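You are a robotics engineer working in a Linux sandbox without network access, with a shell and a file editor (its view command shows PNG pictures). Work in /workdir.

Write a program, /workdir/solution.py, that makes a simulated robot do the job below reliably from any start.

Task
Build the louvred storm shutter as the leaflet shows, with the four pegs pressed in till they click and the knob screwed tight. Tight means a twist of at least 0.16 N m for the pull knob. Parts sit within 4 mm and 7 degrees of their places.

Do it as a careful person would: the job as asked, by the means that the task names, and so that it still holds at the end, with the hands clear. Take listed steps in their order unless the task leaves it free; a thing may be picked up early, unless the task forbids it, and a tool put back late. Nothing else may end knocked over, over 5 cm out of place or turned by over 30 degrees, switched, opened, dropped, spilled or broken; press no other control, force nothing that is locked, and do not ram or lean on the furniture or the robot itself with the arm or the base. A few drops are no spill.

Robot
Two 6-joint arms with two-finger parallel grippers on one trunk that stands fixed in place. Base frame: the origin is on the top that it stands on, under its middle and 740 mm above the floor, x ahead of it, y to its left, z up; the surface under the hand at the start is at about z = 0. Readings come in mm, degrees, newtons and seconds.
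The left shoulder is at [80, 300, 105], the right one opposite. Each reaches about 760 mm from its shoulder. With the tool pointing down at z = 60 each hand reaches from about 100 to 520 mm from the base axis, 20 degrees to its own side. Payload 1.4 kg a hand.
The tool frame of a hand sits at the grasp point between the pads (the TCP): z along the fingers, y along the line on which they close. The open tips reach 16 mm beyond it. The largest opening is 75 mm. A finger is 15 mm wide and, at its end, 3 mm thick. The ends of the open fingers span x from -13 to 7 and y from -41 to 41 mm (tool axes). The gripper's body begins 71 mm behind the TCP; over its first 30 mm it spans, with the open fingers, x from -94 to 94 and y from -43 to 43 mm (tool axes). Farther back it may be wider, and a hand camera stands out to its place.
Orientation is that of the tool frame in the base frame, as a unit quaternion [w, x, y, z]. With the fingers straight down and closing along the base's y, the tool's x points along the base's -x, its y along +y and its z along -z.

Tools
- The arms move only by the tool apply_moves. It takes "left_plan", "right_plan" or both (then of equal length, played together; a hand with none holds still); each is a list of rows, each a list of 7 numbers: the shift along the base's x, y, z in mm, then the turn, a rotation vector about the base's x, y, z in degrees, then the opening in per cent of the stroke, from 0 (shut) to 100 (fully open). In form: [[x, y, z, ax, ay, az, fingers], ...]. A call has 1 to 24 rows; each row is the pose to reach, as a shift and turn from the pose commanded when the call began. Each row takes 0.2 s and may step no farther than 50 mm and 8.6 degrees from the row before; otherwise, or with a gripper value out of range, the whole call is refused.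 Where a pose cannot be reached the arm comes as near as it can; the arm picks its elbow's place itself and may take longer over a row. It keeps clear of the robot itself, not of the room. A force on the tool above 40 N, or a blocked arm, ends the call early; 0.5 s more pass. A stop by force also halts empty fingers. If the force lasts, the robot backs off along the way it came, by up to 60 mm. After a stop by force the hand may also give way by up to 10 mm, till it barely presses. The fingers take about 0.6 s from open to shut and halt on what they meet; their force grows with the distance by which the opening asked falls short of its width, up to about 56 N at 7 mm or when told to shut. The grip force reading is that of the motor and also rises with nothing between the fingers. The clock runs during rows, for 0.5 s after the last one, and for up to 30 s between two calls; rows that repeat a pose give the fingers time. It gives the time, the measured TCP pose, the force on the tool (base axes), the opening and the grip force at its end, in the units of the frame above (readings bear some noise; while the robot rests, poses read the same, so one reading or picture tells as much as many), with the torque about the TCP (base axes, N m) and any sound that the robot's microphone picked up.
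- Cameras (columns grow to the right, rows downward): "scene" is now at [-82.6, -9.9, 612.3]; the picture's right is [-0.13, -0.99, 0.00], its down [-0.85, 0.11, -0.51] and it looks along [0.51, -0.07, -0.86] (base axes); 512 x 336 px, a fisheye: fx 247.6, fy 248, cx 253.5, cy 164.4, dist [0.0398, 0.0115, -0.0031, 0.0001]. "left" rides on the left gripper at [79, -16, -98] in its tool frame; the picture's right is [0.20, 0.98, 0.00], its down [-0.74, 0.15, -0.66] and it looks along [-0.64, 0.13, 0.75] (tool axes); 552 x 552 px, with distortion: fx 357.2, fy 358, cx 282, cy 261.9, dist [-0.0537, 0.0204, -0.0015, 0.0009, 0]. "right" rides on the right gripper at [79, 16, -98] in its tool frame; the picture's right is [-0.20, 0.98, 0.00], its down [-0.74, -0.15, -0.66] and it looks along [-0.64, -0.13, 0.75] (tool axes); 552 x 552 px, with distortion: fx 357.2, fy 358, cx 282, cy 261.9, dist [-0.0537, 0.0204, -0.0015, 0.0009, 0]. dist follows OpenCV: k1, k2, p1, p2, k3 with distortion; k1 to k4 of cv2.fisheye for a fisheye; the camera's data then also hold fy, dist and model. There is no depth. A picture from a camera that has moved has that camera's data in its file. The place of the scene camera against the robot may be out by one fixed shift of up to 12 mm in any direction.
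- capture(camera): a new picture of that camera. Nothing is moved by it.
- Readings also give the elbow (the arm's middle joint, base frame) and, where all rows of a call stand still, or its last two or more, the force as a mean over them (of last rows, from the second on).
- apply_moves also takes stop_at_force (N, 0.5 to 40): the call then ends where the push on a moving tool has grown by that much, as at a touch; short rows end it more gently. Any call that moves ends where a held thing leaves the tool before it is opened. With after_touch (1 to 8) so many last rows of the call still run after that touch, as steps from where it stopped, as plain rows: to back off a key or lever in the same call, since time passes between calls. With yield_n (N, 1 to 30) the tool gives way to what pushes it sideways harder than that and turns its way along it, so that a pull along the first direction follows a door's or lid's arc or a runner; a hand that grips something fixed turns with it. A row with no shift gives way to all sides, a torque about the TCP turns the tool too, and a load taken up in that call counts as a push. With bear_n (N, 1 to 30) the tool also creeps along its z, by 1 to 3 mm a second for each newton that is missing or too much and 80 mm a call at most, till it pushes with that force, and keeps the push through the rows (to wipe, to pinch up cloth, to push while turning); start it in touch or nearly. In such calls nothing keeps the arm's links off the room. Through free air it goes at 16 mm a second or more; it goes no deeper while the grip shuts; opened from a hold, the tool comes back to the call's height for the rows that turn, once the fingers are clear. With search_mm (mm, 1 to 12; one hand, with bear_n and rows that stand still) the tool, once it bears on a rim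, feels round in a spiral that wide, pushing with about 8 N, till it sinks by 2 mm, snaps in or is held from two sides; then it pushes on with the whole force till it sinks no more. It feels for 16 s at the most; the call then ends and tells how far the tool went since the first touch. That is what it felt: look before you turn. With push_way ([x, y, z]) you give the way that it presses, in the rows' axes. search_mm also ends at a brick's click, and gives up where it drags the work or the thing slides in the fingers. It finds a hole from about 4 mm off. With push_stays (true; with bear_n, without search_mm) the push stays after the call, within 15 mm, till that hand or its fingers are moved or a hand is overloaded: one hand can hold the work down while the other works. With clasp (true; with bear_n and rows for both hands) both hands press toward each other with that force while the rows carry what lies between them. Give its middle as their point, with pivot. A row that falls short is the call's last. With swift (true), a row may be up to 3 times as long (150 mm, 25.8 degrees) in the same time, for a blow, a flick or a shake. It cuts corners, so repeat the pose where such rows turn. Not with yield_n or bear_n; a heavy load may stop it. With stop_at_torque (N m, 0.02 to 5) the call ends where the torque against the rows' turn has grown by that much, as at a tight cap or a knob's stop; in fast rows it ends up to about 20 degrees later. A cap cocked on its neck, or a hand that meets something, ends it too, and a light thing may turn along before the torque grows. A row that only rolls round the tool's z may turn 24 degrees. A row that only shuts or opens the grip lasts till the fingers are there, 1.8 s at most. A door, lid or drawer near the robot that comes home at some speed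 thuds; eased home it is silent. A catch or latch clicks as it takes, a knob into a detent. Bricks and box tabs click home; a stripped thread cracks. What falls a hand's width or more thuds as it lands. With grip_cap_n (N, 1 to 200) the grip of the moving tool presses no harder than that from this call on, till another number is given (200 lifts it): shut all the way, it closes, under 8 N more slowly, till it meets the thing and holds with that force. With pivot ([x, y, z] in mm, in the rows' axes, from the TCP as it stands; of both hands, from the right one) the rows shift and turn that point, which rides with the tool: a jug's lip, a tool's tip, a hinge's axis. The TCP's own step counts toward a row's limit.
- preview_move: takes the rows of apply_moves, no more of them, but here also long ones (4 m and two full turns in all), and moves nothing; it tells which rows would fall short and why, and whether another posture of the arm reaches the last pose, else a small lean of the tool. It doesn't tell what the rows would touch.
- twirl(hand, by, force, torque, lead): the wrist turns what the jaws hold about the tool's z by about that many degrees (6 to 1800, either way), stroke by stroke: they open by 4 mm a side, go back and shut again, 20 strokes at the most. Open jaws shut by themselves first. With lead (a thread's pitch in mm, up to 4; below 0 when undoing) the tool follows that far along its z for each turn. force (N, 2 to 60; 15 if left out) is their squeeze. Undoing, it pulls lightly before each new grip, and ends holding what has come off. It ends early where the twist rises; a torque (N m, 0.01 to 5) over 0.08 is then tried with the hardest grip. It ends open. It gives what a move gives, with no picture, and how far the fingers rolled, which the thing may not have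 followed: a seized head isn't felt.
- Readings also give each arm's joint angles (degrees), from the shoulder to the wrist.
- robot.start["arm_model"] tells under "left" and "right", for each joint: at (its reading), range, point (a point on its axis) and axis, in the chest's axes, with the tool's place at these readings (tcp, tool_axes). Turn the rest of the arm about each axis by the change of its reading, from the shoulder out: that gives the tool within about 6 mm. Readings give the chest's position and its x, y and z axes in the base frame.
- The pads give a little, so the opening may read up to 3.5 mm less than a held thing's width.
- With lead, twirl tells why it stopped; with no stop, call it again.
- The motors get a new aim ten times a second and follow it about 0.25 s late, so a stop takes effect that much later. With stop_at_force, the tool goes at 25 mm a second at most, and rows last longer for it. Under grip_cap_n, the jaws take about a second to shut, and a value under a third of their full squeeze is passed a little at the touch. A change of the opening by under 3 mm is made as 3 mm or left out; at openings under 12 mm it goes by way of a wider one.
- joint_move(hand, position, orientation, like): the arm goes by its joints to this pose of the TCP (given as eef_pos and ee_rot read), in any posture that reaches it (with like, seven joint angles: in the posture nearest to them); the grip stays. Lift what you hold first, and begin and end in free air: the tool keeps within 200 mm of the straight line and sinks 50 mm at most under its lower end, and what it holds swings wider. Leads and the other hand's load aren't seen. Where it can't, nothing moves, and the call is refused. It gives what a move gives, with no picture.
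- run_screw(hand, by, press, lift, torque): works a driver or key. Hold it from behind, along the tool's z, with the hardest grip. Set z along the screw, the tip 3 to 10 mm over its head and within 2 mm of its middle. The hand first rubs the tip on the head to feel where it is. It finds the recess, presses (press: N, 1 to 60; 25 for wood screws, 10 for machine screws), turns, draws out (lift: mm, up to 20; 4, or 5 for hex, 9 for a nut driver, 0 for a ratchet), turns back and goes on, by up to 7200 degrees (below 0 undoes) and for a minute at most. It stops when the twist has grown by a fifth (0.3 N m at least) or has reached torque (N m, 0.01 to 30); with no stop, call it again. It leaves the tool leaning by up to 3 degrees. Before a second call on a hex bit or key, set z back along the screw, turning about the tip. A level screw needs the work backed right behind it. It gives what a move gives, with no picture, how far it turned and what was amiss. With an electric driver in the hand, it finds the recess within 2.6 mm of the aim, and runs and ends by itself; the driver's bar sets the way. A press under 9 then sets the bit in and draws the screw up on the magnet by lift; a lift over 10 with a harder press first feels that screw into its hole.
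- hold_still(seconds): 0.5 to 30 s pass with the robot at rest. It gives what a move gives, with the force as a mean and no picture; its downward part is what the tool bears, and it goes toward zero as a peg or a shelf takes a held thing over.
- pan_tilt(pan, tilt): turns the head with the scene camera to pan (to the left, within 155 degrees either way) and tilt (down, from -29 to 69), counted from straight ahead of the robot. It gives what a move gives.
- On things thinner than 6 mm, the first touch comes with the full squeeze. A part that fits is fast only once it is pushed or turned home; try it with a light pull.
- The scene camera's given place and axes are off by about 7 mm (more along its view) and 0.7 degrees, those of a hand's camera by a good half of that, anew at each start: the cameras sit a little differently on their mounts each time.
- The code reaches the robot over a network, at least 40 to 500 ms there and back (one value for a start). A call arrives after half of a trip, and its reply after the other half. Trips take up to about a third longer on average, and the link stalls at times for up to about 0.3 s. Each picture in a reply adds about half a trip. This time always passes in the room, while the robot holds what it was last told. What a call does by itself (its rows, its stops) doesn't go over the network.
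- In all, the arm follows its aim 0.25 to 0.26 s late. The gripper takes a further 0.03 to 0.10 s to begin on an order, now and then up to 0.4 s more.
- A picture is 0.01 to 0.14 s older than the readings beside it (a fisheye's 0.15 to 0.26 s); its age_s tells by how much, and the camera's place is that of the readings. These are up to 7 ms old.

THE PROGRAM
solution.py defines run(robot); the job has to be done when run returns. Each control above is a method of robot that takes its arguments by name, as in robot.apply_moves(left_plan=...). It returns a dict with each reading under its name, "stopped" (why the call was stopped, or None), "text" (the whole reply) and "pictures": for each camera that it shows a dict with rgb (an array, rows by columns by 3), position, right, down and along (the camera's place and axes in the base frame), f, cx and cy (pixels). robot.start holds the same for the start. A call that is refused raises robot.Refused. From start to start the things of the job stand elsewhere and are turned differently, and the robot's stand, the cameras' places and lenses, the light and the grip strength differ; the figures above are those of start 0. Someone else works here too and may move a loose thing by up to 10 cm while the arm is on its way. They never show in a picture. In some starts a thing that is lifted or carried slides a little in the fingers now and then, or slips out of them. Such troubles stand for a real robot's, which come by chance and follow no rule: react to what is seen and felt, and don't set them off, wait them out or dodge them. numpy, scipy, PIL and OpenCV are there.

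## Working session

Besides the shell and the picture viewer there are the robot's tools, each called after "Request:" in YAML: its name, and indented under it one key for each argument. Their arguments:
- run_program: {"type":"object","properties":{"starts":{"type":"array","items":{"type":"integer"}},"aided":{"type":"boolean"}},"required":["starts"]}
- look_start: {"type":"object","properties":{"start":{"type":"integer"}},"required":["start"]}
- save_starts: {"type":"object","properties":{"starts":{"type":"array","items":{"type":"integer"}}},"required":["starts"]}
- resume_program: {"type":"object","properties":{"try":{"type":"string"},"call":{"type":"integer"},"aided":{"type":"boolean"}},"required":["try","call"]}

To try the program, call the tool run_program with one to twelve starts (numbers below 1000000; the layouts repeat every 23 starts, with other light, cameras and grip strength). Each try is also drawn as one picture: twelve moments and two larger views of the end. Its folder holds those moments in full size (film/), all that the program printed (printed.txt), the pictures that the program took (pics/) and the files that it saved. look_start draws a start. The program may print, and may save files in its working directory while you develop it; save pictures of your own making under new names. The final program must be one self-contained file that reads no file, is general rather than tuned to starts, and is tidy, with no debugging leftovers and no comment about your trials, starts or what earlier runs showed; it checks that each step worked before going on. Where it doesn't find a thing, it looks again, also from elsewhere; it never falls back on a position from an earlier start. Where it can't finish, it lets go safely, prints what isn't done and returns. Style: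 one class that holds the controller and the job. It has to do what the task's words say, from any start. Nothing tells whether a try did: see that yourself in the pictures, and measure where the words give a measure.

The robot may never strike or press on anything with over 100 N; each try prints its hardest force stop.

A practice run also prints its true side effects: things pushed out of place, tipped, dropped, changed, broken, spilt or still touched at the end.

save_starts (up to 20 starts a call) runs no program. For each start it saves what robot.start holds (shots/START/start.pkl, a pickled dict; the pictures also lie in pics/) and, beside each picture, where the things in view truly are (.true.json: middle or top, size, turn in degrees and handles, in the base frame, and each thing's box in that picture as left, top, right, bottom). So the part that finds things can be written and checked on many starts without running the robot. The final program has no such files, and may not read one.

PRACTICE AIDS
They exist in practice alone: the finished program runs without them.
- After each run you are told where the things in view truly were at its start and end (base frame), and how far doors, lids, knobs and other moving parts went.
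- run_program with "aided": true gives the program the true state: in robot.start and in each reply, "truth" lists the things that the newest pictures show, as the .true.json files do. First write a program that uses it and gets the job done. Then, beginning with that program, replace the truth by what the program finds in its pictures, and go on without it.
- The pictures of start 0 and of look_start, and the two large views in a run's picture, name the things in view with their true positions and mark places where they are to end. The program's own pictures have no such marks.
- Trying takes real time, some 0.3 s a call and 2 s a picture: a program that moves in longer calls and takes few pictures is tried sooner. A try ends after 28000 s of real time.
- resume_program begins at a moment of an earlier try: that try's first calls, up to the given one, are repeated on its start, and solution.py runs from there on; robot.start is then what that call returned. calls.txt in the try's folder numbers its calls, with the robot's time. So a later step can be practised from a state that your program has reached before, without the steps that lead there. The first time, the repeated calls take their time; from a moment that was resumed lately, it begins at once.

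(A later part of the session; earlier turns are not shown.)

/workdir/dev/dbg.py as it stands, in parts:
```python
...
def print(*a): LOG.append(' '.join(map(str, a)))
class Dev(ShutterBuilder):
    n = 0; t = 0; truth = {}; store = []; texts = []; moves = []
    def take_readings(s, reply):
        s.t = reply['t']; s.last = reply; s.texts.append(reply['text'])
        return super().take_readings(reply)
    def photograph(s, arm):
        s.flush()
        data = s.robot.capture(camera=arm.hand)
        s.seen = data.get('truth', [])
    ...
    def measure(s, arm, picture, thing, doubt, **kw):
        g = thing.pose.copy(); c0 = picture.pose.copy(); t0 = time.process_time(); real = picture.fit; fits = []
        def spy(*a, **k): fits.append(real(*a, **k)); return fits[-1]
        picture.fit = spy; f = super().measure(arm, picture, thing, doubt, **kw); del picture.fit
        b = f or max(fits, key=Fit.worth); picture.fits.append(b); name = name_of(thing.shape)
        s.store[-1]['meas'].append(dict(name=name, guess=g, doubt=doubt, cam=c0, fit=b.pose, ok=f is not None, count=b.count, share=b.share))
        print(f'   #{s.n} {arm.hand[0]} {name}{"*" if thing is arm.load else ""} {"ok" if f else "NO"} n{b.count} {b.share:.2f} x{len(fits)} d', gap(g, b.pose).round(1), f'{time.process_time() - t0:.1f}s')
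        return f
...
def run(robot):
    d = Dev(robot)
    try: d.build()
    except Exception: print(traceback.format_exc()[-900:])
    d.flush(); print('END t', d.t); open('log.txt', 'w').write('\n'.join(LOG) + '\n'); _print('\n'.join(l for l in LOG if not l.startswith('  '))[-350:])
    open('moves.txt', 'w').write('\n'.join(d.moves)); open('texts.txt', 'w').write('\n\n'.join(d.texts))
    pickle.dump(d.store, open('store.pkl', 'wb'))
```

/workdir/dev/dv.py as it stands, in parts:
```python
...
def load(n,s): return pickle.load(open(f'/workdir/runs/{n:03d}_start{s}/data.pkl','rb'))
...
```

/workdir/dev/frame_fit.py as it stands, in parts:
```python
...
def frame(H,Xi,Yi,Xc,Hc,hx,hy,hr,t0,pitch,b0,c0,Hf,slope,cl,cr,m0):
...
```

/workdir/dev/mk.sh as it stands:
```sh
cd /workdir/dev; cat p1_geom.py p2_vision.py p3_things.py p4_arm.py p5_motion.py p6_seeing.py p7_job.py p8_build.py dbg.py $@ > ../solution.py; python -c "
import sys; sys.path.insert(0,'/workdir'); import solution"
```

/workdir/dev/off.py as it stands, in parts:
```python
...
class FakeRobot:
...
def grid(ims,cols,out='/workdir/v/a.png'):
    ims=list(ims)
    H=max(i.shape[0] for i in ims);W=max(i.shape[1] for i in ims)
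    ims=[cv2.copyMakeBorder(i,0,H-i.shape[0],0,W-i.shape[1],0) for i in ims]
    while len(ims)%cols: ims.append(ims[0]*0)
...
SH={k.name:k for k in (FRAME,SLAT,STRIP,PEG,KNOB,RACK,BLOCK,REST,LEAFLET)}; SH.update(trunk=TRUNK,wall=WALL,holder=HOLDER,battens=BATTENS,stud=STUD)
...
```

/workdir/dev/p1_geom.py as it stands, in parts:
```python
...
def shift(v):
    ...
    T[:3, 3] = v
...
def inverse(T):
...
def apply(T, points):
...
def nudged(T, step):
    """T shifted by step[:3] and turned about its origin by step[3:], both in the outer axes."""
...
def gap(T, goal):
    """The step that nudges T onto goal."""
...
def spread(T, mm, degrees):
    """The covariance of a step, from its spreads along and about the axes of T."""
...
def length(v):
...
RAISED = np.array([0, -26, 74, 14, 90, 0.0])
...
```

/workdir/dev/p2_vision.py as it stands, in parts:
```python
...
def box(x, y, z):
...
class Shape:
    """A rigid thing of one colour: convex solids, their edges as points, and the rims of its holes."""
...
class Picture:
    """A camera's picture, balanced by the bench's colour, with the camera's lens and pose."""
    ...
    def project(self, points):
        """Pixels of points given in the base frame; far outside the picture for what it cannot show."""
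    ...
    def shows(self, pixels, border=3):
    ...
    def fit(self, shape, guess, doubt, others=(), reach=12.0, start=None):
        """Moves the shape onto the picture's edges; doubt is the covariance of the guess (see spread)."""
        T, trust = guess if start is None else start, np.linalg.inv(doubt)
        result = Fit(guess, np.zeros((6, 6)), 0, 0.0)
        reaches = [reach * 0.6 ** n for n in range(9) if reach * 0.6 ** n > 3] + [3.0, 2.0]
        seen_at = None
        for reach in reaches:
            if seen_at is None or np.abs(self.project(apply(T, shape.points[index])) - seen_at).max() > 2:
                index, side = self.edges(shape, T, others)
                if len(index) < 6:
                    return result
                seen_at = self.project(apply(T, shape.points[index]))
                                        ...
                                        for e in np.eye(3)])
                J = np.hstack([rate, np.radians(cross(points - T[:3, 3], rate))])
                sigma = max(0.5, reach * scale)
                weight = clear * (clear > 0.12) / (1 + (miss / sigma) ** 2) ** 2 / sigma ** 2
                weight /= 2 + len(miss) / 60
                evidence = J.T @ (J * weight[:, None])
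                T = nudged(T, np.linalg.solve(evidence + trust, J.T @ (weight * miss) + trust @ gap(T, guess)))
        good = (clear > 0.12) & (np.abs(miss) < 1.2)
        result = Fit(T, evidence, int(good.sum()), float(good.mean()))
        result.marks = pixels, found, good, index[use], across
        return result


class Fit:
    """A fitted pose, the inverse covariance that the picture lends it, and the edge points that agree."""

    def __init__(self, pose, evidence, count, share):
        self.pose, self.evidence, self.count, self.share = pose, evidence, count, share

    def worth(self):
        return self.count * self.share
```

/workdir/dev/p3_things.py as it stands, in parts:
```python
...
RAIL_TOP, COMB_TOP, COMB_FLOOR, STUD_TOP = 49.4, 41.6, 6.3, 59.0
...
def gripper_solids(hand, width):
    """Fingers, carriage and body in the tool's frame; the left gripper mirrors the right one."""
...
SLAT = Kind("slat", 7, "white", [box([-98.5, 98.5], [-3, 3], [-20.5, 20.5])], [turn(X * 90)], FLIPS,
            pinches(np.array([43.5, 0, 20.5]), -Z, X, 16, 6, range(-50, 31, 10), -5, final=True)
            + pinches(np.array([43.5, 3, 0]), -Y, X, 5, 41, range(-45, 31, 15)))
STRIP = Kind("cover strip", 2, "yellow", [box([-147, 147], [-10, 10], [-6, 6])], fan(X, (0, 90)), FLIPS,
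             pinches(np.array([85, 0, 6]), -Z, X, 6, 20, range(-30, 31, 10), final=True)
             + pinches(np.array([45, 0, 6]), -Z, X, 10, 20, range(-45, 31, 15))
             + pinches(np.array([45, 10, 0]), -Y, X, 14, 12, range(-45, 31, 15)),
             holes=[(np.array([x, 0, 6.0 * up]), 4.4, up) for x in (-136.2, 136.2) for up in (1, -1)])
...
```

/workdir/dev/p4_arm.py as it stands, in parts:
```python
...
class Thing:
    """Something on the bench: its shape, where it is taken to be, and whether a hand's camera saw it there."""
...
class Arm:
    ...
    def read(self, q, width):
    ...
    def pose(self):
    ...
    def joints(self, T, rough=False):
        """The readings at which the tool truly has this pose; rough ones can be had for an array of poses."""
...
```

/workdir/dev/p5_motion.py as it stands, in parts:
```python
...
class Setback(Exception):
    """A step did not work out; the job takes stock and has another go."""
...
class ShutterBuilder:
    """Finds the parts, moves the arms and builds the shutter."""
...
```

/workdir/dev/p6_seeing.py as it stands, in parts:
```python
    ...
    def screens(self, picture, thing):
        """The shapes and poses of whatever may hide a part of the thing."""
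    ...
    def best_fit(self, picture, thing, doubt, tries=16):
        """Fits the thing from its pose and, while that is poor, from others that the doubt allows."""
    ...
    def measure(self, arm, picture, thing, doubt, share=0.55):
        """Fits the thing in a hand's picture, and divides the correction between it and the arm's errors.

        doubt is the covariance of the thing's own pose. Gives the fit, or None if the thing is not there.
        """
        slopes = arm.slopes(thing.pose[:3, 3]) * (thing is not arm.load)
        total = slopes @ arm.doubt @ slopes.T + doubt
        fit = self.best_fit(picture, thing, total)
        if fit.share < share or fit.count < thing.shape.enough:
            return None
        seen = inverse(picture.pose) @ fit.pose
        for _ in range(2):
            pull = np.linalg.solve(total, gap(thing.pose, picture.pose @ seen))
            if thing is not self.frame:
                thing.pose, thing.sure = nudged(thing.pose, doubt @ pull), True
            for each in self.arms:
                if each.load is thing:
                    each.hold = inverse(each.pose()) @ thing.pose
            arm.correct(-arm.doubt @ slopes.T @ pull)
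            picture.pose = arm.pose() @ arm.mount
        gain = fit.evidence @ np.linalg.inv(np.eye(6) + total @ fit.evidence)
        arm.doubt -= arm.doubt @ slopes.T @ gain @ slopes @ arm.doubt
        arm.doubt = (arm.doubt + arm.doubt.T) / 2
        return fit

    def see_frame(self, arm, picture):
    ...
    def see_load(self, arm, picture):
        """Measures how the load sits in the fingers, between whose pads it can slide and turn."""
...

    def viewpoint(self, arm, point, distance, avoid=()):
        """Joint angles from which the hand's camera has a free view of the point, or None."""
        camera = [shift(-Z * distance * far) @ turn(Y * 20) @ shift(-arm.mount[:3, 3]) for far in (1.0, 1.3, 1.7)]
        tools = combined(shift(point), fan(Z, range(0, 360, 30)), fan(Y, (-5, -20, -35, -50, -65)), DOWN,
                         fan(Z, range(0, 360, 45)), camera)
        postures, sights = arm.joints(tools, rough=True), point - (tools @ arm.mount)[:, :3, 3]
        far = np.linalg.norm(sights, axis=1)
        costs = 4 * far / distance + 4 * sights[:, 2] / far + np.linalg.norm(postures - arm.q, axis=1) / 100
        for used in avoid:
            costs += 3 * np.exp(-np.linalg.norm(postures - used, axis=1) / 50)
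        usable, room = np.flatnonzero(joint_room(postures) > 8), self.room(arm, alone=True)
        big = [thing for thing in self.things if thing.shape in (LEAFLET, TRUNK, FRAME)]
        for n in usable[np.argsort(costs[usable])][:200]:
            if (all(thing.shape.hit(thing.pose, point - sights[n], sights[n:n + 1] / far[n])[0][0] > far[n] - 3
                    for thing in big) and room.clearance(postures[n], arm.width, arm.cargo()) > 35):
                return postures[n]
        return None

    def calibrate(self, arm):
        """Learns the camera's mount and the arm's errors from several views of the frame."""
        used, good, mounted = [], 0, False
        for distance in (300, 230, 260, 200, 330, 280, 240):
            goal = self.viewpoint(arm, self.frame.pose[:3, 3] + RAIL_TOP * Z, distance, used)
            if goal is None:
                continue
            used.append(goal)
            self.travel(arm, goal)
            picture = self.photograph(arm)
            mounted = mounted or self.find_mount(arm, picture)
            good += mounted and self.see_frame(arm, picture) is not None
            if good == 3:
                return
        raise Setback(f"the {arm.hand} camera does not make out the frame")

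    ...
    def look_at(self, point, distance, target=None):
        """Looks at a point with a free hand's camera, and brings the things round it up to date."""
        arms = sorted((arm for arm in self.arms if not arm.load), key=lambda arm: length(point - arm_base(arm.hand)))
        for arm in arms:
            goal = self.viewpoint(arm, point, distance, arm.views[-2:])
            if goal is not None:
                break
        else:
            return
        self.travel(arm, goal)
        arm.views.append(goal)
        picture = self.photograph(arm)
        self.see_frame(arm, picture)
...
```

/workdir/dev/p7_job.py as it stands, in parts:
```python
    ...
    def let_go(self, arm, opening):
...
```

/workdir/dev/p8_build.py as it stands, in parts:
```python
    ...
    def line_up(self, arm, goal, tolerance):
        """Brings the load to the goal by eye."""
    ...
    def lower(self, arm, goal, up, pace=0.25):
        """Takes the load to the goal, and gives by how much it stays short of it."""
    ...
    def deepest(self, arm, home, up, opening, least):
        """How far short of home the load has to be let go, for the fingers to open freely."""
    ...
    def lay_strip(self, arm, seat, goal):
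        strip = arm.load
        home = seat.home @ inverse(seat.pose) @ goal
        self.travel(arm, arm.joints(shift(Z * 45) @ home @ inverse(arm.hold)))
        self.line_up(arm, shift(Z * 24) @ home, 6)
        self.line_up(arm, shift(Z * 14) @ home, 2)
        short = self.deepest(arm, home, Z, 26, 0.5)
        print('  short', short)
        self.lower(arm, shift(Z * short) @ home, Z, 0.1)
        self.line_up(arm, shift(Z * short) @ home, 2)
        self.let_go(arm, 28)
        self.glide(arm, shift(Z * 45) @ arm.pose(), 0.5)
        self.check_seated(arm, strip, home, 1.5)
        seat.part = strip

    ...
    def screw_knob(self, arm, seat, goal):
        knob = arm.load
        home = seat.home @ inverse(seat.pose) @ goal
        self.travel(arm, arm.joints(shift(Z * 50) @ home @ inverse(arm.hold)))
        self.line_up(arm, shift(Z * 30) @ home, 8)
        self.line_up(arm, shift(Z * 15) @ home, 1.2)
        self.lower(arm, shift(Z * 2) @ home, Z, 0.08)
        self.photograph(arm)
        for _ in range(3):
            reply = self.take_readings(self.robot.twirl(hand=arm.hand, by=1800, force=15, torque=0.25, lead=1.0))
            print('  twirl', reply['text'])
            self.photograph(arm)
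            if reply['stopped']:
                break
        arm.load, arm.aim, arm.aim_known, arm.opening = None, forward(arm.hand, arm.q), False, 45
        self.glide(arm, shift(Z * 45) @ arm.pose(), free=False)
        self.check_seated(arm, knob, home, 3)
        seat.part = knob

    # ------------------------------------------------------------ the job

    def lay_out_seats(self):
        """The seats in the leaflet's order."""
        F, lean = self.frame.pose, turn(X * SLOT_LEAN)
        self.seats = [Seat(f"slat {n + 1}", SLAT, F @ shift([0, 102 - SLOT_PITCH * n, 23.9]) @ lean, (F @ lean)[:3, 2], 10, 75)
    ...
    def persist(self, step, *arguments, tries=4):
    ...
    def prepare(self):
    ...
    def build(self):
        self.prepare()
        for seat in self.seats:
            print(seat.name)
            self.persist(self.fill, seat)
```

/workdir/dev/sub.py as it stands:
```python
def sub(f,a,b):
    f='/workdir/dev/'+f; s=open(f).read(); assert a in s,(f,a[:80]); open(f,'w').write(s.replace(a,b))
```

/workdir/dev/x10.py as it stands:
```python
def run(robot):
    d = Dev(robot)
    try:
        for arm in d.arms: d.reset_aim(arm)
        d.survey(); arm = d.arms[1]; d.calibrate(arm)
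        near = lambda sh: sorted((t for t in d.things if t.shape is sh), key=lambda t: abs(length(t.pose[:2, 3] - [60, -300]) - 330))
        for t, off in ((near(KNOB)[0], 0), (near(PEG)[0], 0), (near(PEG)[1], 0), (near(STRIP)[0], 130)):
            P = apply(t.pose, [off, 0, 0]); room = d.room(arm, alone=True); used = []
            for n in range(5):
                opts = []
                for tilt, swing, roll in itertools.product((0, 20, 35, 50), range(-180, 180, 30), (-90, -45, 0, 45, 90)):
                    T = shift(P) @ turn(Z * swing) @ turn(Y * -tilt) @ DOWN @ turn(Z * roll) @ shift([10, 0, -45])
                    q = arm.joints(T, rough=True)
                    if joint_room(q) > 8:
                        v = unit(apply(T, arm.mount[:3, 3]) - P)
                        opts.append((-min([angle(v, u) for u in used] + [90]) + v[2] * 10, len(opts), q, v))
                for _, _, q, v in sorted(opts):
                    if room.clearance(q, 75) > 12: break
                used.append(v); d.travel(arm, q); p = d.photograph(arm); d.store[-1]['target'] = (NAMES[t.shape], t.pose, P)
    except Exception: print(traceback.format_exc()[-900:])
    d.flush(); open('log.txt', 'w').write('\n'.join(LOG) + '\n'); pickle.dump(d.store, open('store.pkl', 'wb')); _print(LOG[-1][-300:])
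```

View /workdir/v/a.png

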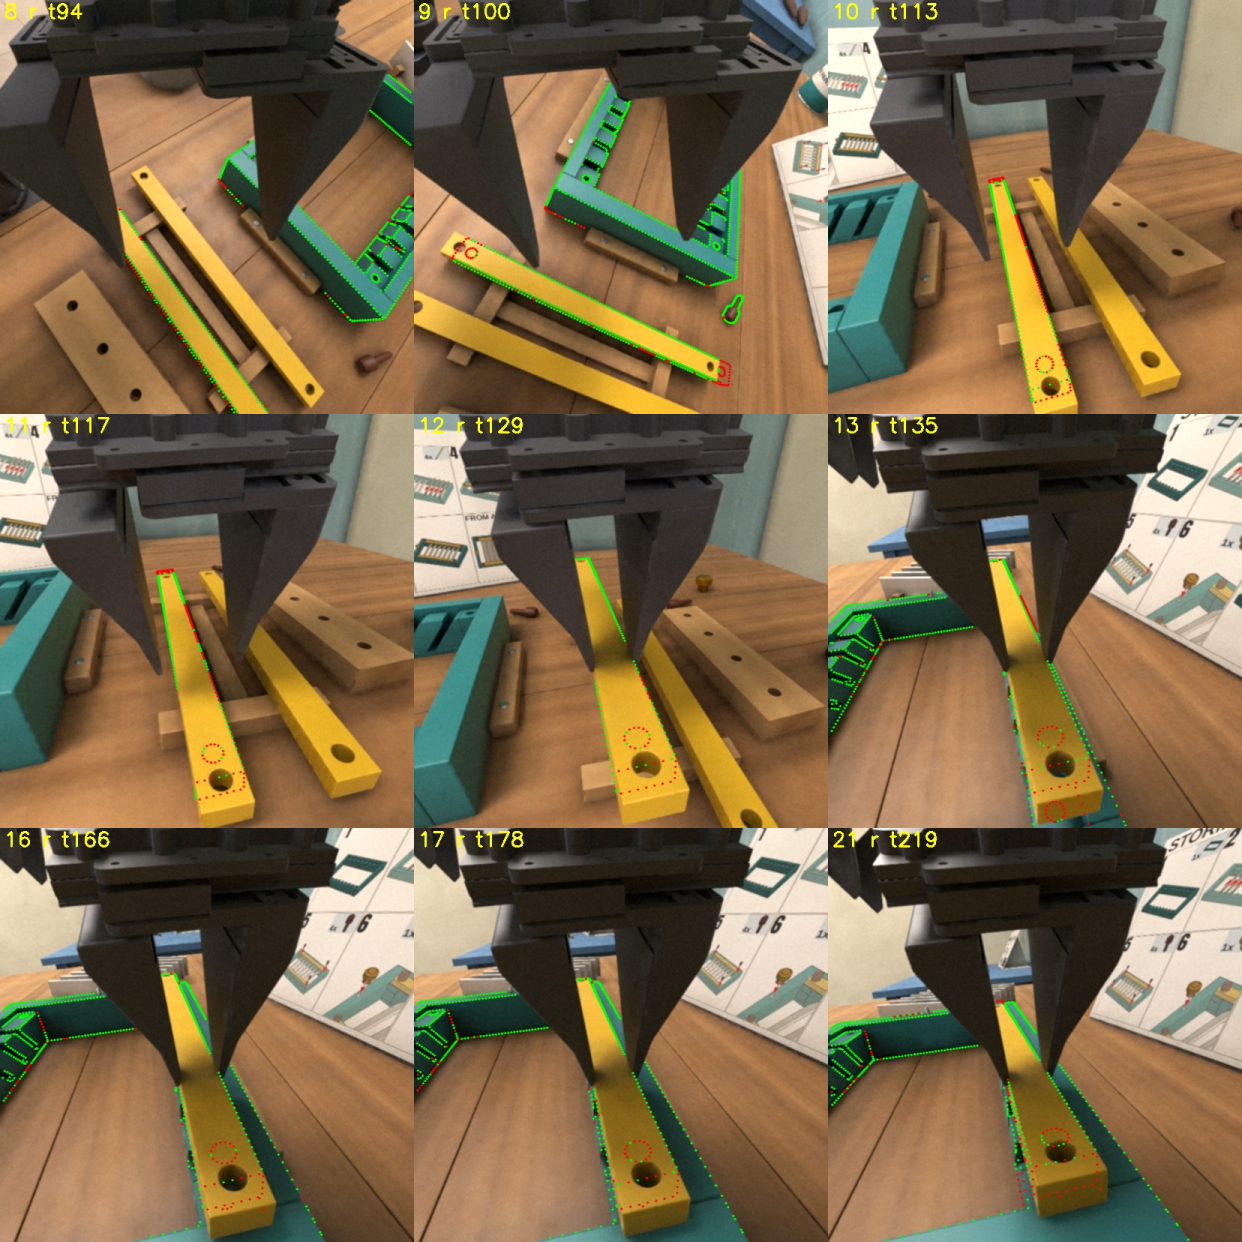

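```bash
cd /workdir/dev; python - <<'E'
from sub import sub
sub('p2_vision.py','result = Fit(guess, np.zeros((6, 6)), 0, 0.0)','result = Fit(guess, np.zeros((6, 6)), np.zeros(1, bool), np.zeros(1, bool))')
sub('p2_vision.py','result = Fit(T, evidence, int(good.sum()), float(good.mean()))','result = Fit(T, evidence, good, np.abs(shape.tangents[index[use], 0]) < 0.7)')
sub('p2_vision.py','''    """A fitted pose, the inverse covariance that the picture lends it, and the edge points that agree."""

    def __init__(self, pose, evidence, count, share):
        self.pose, self.evidence, self.count, self.share = pose, evidence, count, share
''','''    """A fitted pose, the inverse covariance that the picture lends it, and the edge points that agree.

    ends is their share among the edges that cross the shape's x axis, and so place a long part lengthwise.
    """

    def __init__(self, pose, evidence, good, crosswise):
        self.pose, self.evidence, self.count, self.share = pose, evidence, good.sum(), good.mean()
        self.ends = good[crosswise].sum() / max(crosswise.sum(), 8)
''')
sub('p6_seeing.py','''        fit = self.best_fit(picture, thing, total)
        if fit.share''','''        fit = self.best_fit(picture, thing, total)
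        if thing.shape in (SLAT, STRIP) and fit.ends < 0.6:
            along, others = np.append(thing.pose[:3, 0], np.zeros(3)), self.screens(picture, thing)
            slack = np.outer(along, along) * 15 ** 2
            slid = max((picture.fit(thing.shape, thing.pose, total + slack, others, 12, nudged(fit.pose, along * mm))
                        for mm in (-27, -18, -11, -5, 5, 11, 18, 27)), key=Fit.worth)
            if slid.ends > max(fit.ends + 0.2, 0.45) and slid.worth() > fit.worth():
                fit, doubt, total = slid, doubt + slack, total + slack
        if fit.share''')
sub('p6_seeing.py','''    def viewpoint(self, arm, point, distance, avoid=()):
        """Joint angles from which the hand's camera has a free view of the point, or None."""
''','''    def viewpoint(self, arm, points, distance, avoid=()):
        """Joint angles from which the hand's camera has a free view of the points, or None."""
        point = points.mean(0)
''')
sub('p6_seeing.py','''        postures, sights = arm.joints(tools, rough=True), point - (tools @ arm.mount)[:, :3, 3]
        far = np.linalg.norm(sights, axis=1)
        costs = 4 * far / distance + 4 * sights[:, 2] / far + np.linalg.norm(postures - arm.q, axis=1) / 100
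''','''        postures, cameras = arm.joints(tools, rough=True), tools @ arm.mount
        sights, local = point - cameras[:, :3, 3], (points - cameras[:, None, :3, 3]) @ cameras[:, :3, :3]
        far, outside = np.linalg.norm(sights, axis=1), np.abs(local[..., :2] / local[..., 2:] + [0, 0.35]) - [0.65, 0.3]
        costs = (4 * far / distance + 4 * sights[:, 2] / far + np.linalg.norm(postures - arm.q, axis=1) / 100
                 + 10 * np.maximum(outside, 0).max((1, 2)))
''')
sub('p6_seeing.py','self.viewpoint(arm, self.frame.pose[:3, 3] + RAIL_TOP * Z, distance, used)','self.viewpoint(arm, self.frame.pose[None, :3, 3] + RAIL_TOP * Z, distance, used)')
sub('p6_seeing.py','''        for arm in arms:
            goal = self.viewpoint(arm, point, distance, arm.views[-2:])''','''        points = apply(target.pose, target.shape.boxes.reshape(-1, 3)) if target else point[None]
        for arm in arms:
            goal = self.viewpoint(arm, points, distance, arm.views[-2:])''')
sub('dbg.py',"n{b.count} {b.share:.2f} x","n{b.count} {b.share:.2f}/{b.ends:.1f} x")
E
cat > t16.py <<'E'
from off import *
# t16 run  : replays the measurements of a run's pictures
run=glob.glob(f'/workdir/runs/*{sys.argv[1]}*')[0]; store=pickle.load(open(run+'/store.pkl','rb')); ims=[]
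b=ShutterBuilder(FakeRobot(RAISED))
for e in store:
    if str(e['n']) not in sys.argv[2].split(','): continue
    for m in e['meas']:
        if m['name']!=sys.argv[3]: continue
        p=Picture(e['data'],m['cam'],e['balance']); arm=b.arms[e['hand']=='right']; t=Thing(SH[m['name']],m['guess'])
        b.screens=lambda p,t:[(Shape('dark',gripper_solids(e['hand'],round(e['width'])),2.),p.pose@inverse(inverse(e['tool'])@e['pose']))]
        arm.load=t; arm.hold=np.eye(4); arm.correct=lambda c:None; arm.pose=lambda:m['cam']@inverse(arm.mount)
        t0=time.time(); f=b.measure(arm,p,t,m['doubt']+np.diag([1,1,1,.1,.1,.1]))
        print(e['n'],f and (f.count,round(f.share,2),round(f.ends,2),gap(m['guess'],f.pose)),round(time.time()-t0,1))
        im=np.clip(p.rgb[...,::-1]*1.2,0,255).astype(np.uint8).copy()
        if f:
            for x,g in zip(f.marks[0],f.marks[2]): cv2.circle(im,tuple(np.round(np.clip(x,-999,999)*8).astype(int).tolist()),8,(0,255,0) if g else (0,0,255),-1,cv2.LINE_AA,3)
        ims.append(cv2.resize(im[::-1,::-1],None,fx=.7,fy=.7,interpolation=cv2.INTER_AREA))
grid(ims,3)
E
python t16.py 021 9,10,11,12,16,21 "cover strip"
```

```text
9 (np.int64(322), np.float64(0.93), np.float64(0.82), array([-13.39,   0.45,   1.37,  -0.17,   0.62,   0.43])) 1.2
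10 (np.int64(183), np.float64(0.76), np.float64(0.73), array([-12.74,   3.28,   0.36,  -1.18,   0.19,   0.02])) 1.0
11 (np.int64(195), np.float64(0.77), np.float64(0.68), array([-11.82,   1.78,   0.49,  -0.65,   0.14,  -0.05])) 0.4
12 (np.int64(132), np.float64(0.85), np.float64(0.68), array([-10.44,   0.65,  -1.9 ,   0.09,   0.34,  -0.32])) 0.5
16 (np.int64(146), np.float64(0.91), np.float64(0.68), array([-0.2 , -9.22,  0.62,  0.53,  0.21,  0.22])) 0.4
21 (np.int64(145), np.float64(0.8), np.float64(0.79), array([-0.07, -6.51, -2.92, -1.69,  0.19,  0.26])) 0.4
```

View /workdir/v/a.png

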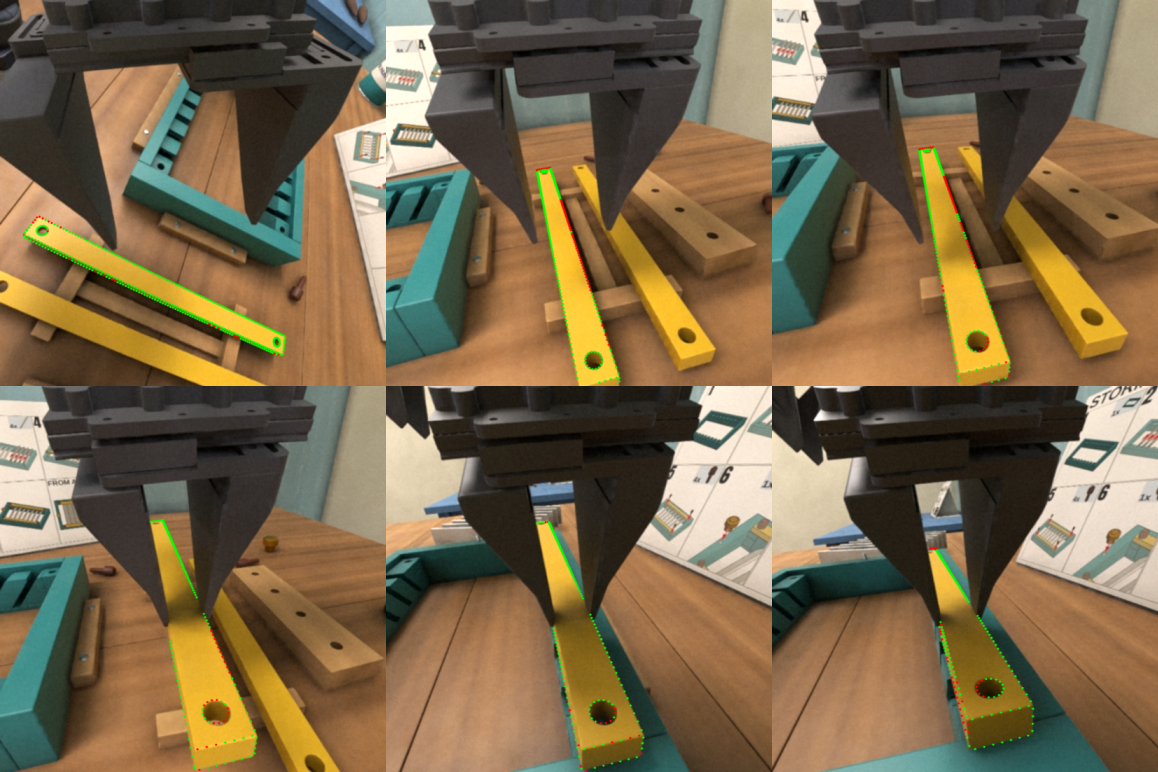

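```bash
cd /workdir/dev; cat > t17.py <<'E'
from off import *
store=pickle.load(open('/workdir/runs/021_start16/store.pkl','rb'))
def strip(L=147,W=10,H=6,hx=136.2,r=4.4): return Shape('yellow',[box([-L,L],[-W,W],[-H,H])],2.,holes=[(np.array([x,0,H*up]),r,up) for x in (-hx,hx) for up in (1,-1)])
cases=[]
for e in store:
    if e['n'] not in (9,10,11,12,13,14,16): continue
    m=[m for m in e['meas'] if m['name']=='cover strip'][0]
    p=Picture(e['data'],m['cam'],e['balance']); oth=[(Shape('dark',gripper_solids(e['hand'],round(e['width'])),2.),p.pose@inverse(inverse(e['tool'])@e['pose']))]
    G=m['fit']; D=spread(G,[15,3,3],[3,2,2])
    f=max((p.fit(STRIP,G,D,oth,10,G@shift(X*d)) for d in (-14,-10,-6,6,10,14)),key=Fit.worth)
    cases.append((p,oth,f.pose))
def score(**k):
    S=strip(**k); tot=[]
    for p,oth,G in cases:
        D=spread(G,[5,3,3],[3,2,2]); f=max((p.fit(S,G,D,oth,5,G@shift(X*d)) for d in (-1.5,0,1.5)),key=Fit.worth); tot.append(f.share)
    return np.array(tot)
base=dict(L=147,W=10,H=6,hx=136.2,r=4.4)
for it in range(2):
  for k,ds in (('L',(-2,-1,0,1)),('W',(-.6,-.3,0,.3,.6)),('H',(-.5,0,.5)),('r',(-.3,0,.3,.6))):
    rs=[score(**{**base,k:base[k]+d}) for d in ds]; print(k,[(round(base[k]+d,1),round(r.mean(),3)) for d,r in zip(ds,rs)])
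    base[k]+=ds[int(np.argmax([r.mean() for r in rs]))]
print(base,score(**base)); S=strip(**base); ims=[]
for p,oth,G in cases[:1]+cases[2:4]+cases[6:]:
    D=spread(G,[5,3,3],[3,2,2]); f=max((p.fit(S,G,D,oth,5,G@shift(X*d)) for d in (-1.5,0,1.5)),key=Fit.worth)
    for end in (-1,1):
        c=p.project(apply(f.pose,[end*138,0,3])); 
        if not p.shows(c,0): continue
        k=4 if length(apply(f.pose,[end*138,0,3])-p.pose[:3,3])>130 else 2.4
        M=np.array([[-k,0,150+k*c[0]],[0,-k,150+k*c[1]]]); im=cv2.warpAffine(np.clip(p.rgb[...,::-1]*1.2,0,255).astype(np.uint8),M,(300,300),flags=cv2.INTER_CUBIC)
        for x,g in zip(f.marks[0],f.marks[2]): cv2.circle(im,tuple(np.round(np.clip(M@[*x,1],-999,999)*8).astype(int).tolist()),10,(0,255,0) if g else (0,0,255),-1,cv2.LINE_AA,3)
        ims.append(im)
grid(ims,4)
E
python t17.py
```

```text
L [(145, np.float64(0.864)), (146, np.float64(0.886)), (147, np.float64(0.885)), (148, np.float64(0.878))]
W [(9.4, np.float64(0.751)), (9.7, np.float64(0.871)), (10, np.float64(0.886)), (10.3, np.float64(0.874)), (10.6, np.float64(0.806))]
H [(5.5, np.float64(0.874)), (6, np.float64(0.886)), (6.5, np.float64(0.868))]
r [(4.1, np.float64(0.88)), (4.4, np.float64(0.886)), (4.7, np.float64(0.883)), (5.0, np.float64(0.873))]
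L [(144, np.float64(0.81)), (145, np.float64(0.864)), (146, np.float64(0.886)), (147, np.float64(0.885))]
W [(9.4, np.float64(0.751)), (9.7, np.float64(0.871)), (10, np.float64(0.886)), (10.3, np.float64(0.874)), (10.6, np.float64(0.806))]
H [(5.5, np.float64(0.874)), (6, np.float64(0.886)), (6.5, np.float64(0.868))]
r [(4.1, np.float64(0.88)), (4.4, np.float64(0.886)), (4.7, np.float64(0.883)), (5.0, np.float64(0.873))]
{'L': 146, 'W': 10, 'H': 6, 'hx': 136.2, 'r': 4.4} [0.93 0.8  0.81 0.92 0.92 0.91 0.92]
```

View /workdir/v/a.png

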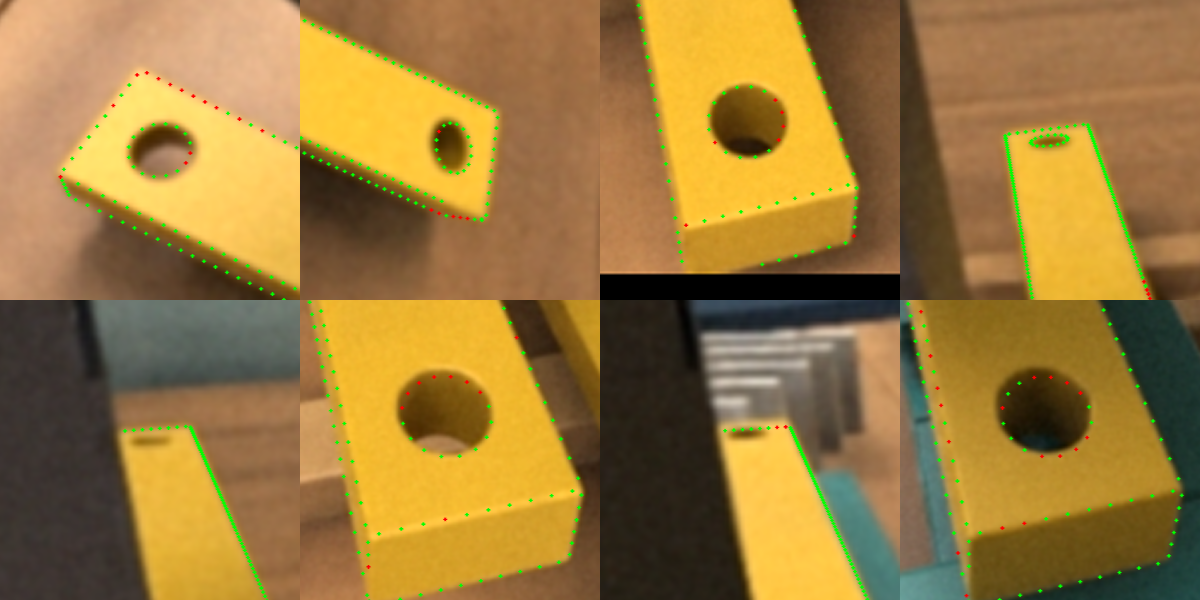

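```bash
cd /workdir/runs/021_start16; ls | grep -v '^d0' | tr '\n' ' '; head -14 calls.txt | cut -c1-120; tail -2 calls.txt | cut -c1-120; grep -c . calls.txt; sed -n 1,3p texts.txt | cut -c1-200; tail -22 texts.txt | cut -c1-200
```

```text
calls.txt film film.png log.txt moves.txt pics printed.txt solution.py store.pkl texts.txt 1 1.0 s joint_move
2 2.1 s joint_move
3 7.8 s apply_moves
4 10.4 s apply_moves
5 15.5 s apply_moves
6 17.6 s apply_moves
7 19.3 s pan_tilt
8 20.8 s hold_still
9 21.2 s capture
10 33.8 s apply_moves
11 36.9 s apply_moves
12 37.4 s capture
13 41.1 s apply_moves
14 41.5 s capture
166 316.7 s apply_moves
167 320.4 s apply_moves
167
t: 0.0
left_eef_pos: [177.1, 527.6, 116.8]
left_ee_rot: [-0.013, -0.009, 1.0, -0.009]

t: 320.4
left_eef_pos: [253.0, 298.9, 214.7]
left_ee_rot: [0.347, -0.008, 0.938, -0.005]
left_wrist_force: [0.0, 0.4, -0.8]
left_torque: [0.01, 0.09, -0.02]
left_width: 75.0
left_finger_force: 0.1
left_joint angles: [-0.4, -40.6, 0.0, 115.8, 64.1, 89.4, 0.8]
left_elbow: [-91.8, 299.0, 305.9]
right_eef_pos: [409.9, -0.3, 126.6]
right_ee_rot: [-0.185, 0.688, -0.677, -0.182]
right_wrist_force: [-7.5, -6.4, -3.8]
right_torque: [-0.02, -0.12, -0.05]
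right_width: 19.0
right_finger_force: 53.1
right_joint angles: [36.1, 31.5, 0.0, 65.0, 64.7, 66.1, -50.8]
right_elbow: [188.1, -207.1, 330.2]
right joints allow a turn about the tool's z of: [170.0, -60.0]
chest position: [0.2, -0.0, 105.1]
chest axes: [[1.0, 0.0, 0.0], [0.0, 1.0, 0.0], [0.0, 0.0, 1.0]]
head pan, tilt: [-0.1, 56.1]
```

```bash
cd /workdir/dev; python - <<'E'
from sub import sub
sub('p3_things.py','box([-147, 147], [-10, 10], [-6, 6])','box([-146.6, 146.6], [-10, 10], [-6, 6])')
sub('dbg.py','''class Dev(ShutterBuilder):''','''import io, base64, zlib
class Counted:
    def __init__(s, robot, n=0): s.robot, s.calls, s.start, s.Refused = robot, n, robot.start, robot.Refused
    def __getattr__(s, name):
        f = getattr(s.robot, name)
        def call(**k): s.calls += 1; return f(**k)
        return call
def statics():
    d = {k: v for k, v in globals().items() if isinstance(v, Shape) or v in (Arm, Thing, Seat, Place, Grasp) if not isinstance(v, np.ndarray)} if 0 else {}
    for k, v in globals().items():
        if isinstance(v, Shape) or k in ('Arm', 'Thing', 'Seat', 'Place', 'Grasp'): d[k] = v
    return d
def dump(state):
    ids = {id(v): k for k, v in statics().items()}
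    def conv(o):
        if id(o) in ids: return ('static', ids[id(o)])
        if isinstance(o, (Arm, Thing, Place, Grasp)):
            if id(o) not in seen: seen[id(o)] = len(objs); objs.append(None); objs[seen[id(o)]] = (type(o).__name__, conv(o.__dict__))
            return ('obj', seen[id(o)])
        if isinstance(o, dict): return ('dict', [(conv(k), conv(v)) for k, v in o.items()])
        if isinstance(o, (list, tuple, set)): return (type(o).__name__, [conv(v) for v in o])
        return ('raw', o)
    seen, objs = {}, []; top = conv(state)
    return zlib.compress(pickle.dumps((top, objs)))
def undump(blob):
    top, objs = pickle.loads(zlib.decompress(blob)); S = statics(); made = [object.__new__(S[k]) for k, _ in objs]
    def conv(o):
        k, v = o
        return {'static': lambda: S[v], 'obj': lambda: made[v], 'dict': lambda: {conv(a): conv(b) for a, b in v}, 'raw': lambda: v,
                'list': lambda: [conv(a) for a in v], 'tuple': lambda: tuple(conv(a) for a in v), 'set': lambda: {conv(a) for a in v}}[k]()
    for m, (_, d) in zip(made, objs): m.__dict__.update(conv(d))
    return conv(top)
CK = None
class Dev(ShutterBuilder):
    def checkpoint(s, name):
        if not hasattr(s.robot, 'calls'): return
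        state = {k: v for k, v in s.__dict__.items() if k not in ('robot', 'grippers', 'pans', 'pic', 'last', 'seen')}
        open(f'ck_{s.robot.calls}_{name.replace(" ", "")}.bin', 'wb').write(dump(state))
    def fill(s, seat):
        s.checkpoint(seat.name); print(seat.name, f't{s.t:.0f} call{s.robot.calls}'); super().fill(seat)
    def restore(s):
        s.__dict__.update(undump(base64.b64decode(CK))); s.robot.calls = CK_CALL''')
sub('dbg.py',"    d = Dev(robot)\n","    class R:\n        start = robot.start\n    if CK and 'left_joint angles' not in robot.start: robot.start = robot.hold_still(seconds=0.5)\n    d = Dev(Counted(robot))\n    if CK: d.restore()\n".replace("    class R:\n        start = robot.start\n",""))
sub('dbg.py',"    d = {k: v for k, v in globals().items() if isinstance(v, Shape) or v in (Arm, Thing, Seat, Place, Grasp) if not isinstance(v, np.ndarray)} if 0 else {}\n","    d = {}\n")
sub('dbg.py',"[-900:]","[-500:]")
sub('dbg.py',"[-350:])","[-300:])")
sub('p8_build.py','''        self.line_up(arm, shift(Z * 14) @ home, 2)
        short = self.deepest(arm, home, Z, 26, 0.5)
        print('  short', short)
        self.lower(arm, shift(Z * short) @ home, Z, 0.1)
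        self.line_up(arm, shift(Z * short) @ home, 2)
        self.let_go(arm, 28)
''','''        for _ in range(3):
            self.line_up(arm, shift(Z * 13) @ home, 2)
            short = self.deepest(arm, home, Z, 26, 0.5)
            print('  short', short)
            self.lower(arm, shift(Z * short) @ home, Z, 0.1)
            picture = self.photograph(arm)
            self.see_load(arm, picture)
            self.see_frame(arm, picture)
            print('  now', gap(home, strip.pose))
            if apply(strip.pose, [[-146, 0, -6], [146, 0, -6]])[:, 2].min() < COMB_TOP + short + 3:
                break
            self.lower(arm, shift(Z * 13) @ home, Z)
        else:
            raise Setback("the cover strip does not go down between the rails")
        self.let_go(arm, 28)
''')
sub('p8_build.py',"            print(seat.name)\n","")
E
cat > ck.py <<'E'
import sys,glob,base64
# ck.py RUN seatname -> ck_.py
f=sorted(glob.glob(f'/workdir/runs/*{sys.argv[1]}*/ck_*_{sys.argv[2]}.bin'),key=lambda f:int(f.split('ck_')[1].split('_')[0]))[int(sys.argv[3]) if len(sys.argv)>3 else 0]
n=int(f.split('ck_')[1].split('_')[0]); open('/workdir/dev/ck_.py','w').write(f'CK = {base64.b64encode(open(f,"rb").read())!r}\nCK_CALL = {n}\n'); print(f.split('/')[3],'call',n)
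E
cat > x11.py <<'E'
class Dev(Dev):
    def build(s):
        if not CK: s.prepare()
        for seat in s.seats[7:]:
            if not seat.part: s.persist(s.fill, seat, tries=2)
E
sh mk.sh x11.py
```

```text
(no output)
```

Request:
run_program:
  starts: [16]

```text
start 16: the program ran to its end; ended at 444 s after 228 calls; force stops 0; side effects: none; picture: runs/022_start16/film.png
truly, at the start (base frame, mm): louvre slat middle [369.0, 521.0, 29.0], turned -114.0 degrees; louvre slat middle [356.0, 492.0, 29.0], turned -114.0 degrees; louvre slat middle [344.0, 464.0, 29.0], turned -114.0 degrees; louvre slat middle [331.0, 436.0, 29.0], turned -114.0 degrees; louvre slat middle [318.0, 407.0, 29.0], turned -114.0 degrees; louvre slat middle [306.0, 379.0, 29.0], turned -114.0 degrees; louvre slat middle [293.0, 351.0, 29.0], turned -114.0 degrees; cover strip middle [286.0, -169.0, 20.0], turned -3.0 degrees; cover strip middle [283.0, -223.0, 20.0], turned -3.0 degrees; shutter peg middle [261.0, -411.0, 8.0], turned 129.0 degrees; shutter peg middle [495.0, -276.0, 8.0], turned -51.0 degrees; shutter peg middle [432.0, -320.0, 8.0], turned -15.0 degrees; shutter peg middle [468.0, -95.0, 8.0], turned 154.0 degrees; pull knob middle [487.0, -390.0, 14.0], turned 19.0 degrees; peg block middle [293.0, -295.0, 11.0], turned -90.0 degrees; bead rest middle [285.0, -196.0, 7.0], turned -93.0 degrees
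truly, at the end (base frame, mm): louvre slat middle [369.0, 521.0, 29.0], turned -114.0 degrees; louvre slat middle [356.0, 492.0, 29.0], turned -114.0 degrees; louvre slat middle [344.0, 464.0, 29.0], turned -114.0 degrees; louvre slat middle [331.0, 436.0, 29.0], turned -114.0 degrees; louvre slat middle [318.0, 407.0, 29.0], turned -114.0 degrees; louvre slat middle [306.0, 379.0, 29.0], turned -114.0 degrees; louvre slat middle [293.0, 351.0, 29.0], turned -114.0 degrees; cover strip middle [402.0, 94.0, 52.0], turned 90.0 degrees; cover strip middle [226.0, 96.0, 52.0], turned 90.0 degrees; shutter peg middle [261.0, -411.0, 8.0], turned 129.0 degrees; shutter peg middle [495.0, -276.0, 8.0], turned -51.0 degrees; shutter peg middle [426.0, -325.0, 8.0], turned 13.0 degrees; shutter peg middle [468.0, -95.0, 8.0], turned 154.0 degrees; pull knob middle [487.0, -390.0, 14.0], turned 19.0 degrees; peg block middle [295.0, -309.0, 11.0], turned -95.0 degrees; bead rest middle [301.0, -213.0, 7.0], turned -88.0 degrees
strip 1 t90 call28
SETBACK the cover strip does not go down between the rails
cover strip 1 t220 call99
cover strip 2 t287 call147
peg 1 t356 call189
SETBACK the right hand closed to 33.9 mm on a part of 16 mm
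peg 1 t415 call212
SETBACK the right hand closed to 34.4 mm on a part of 16 mm
END t 444.1
```

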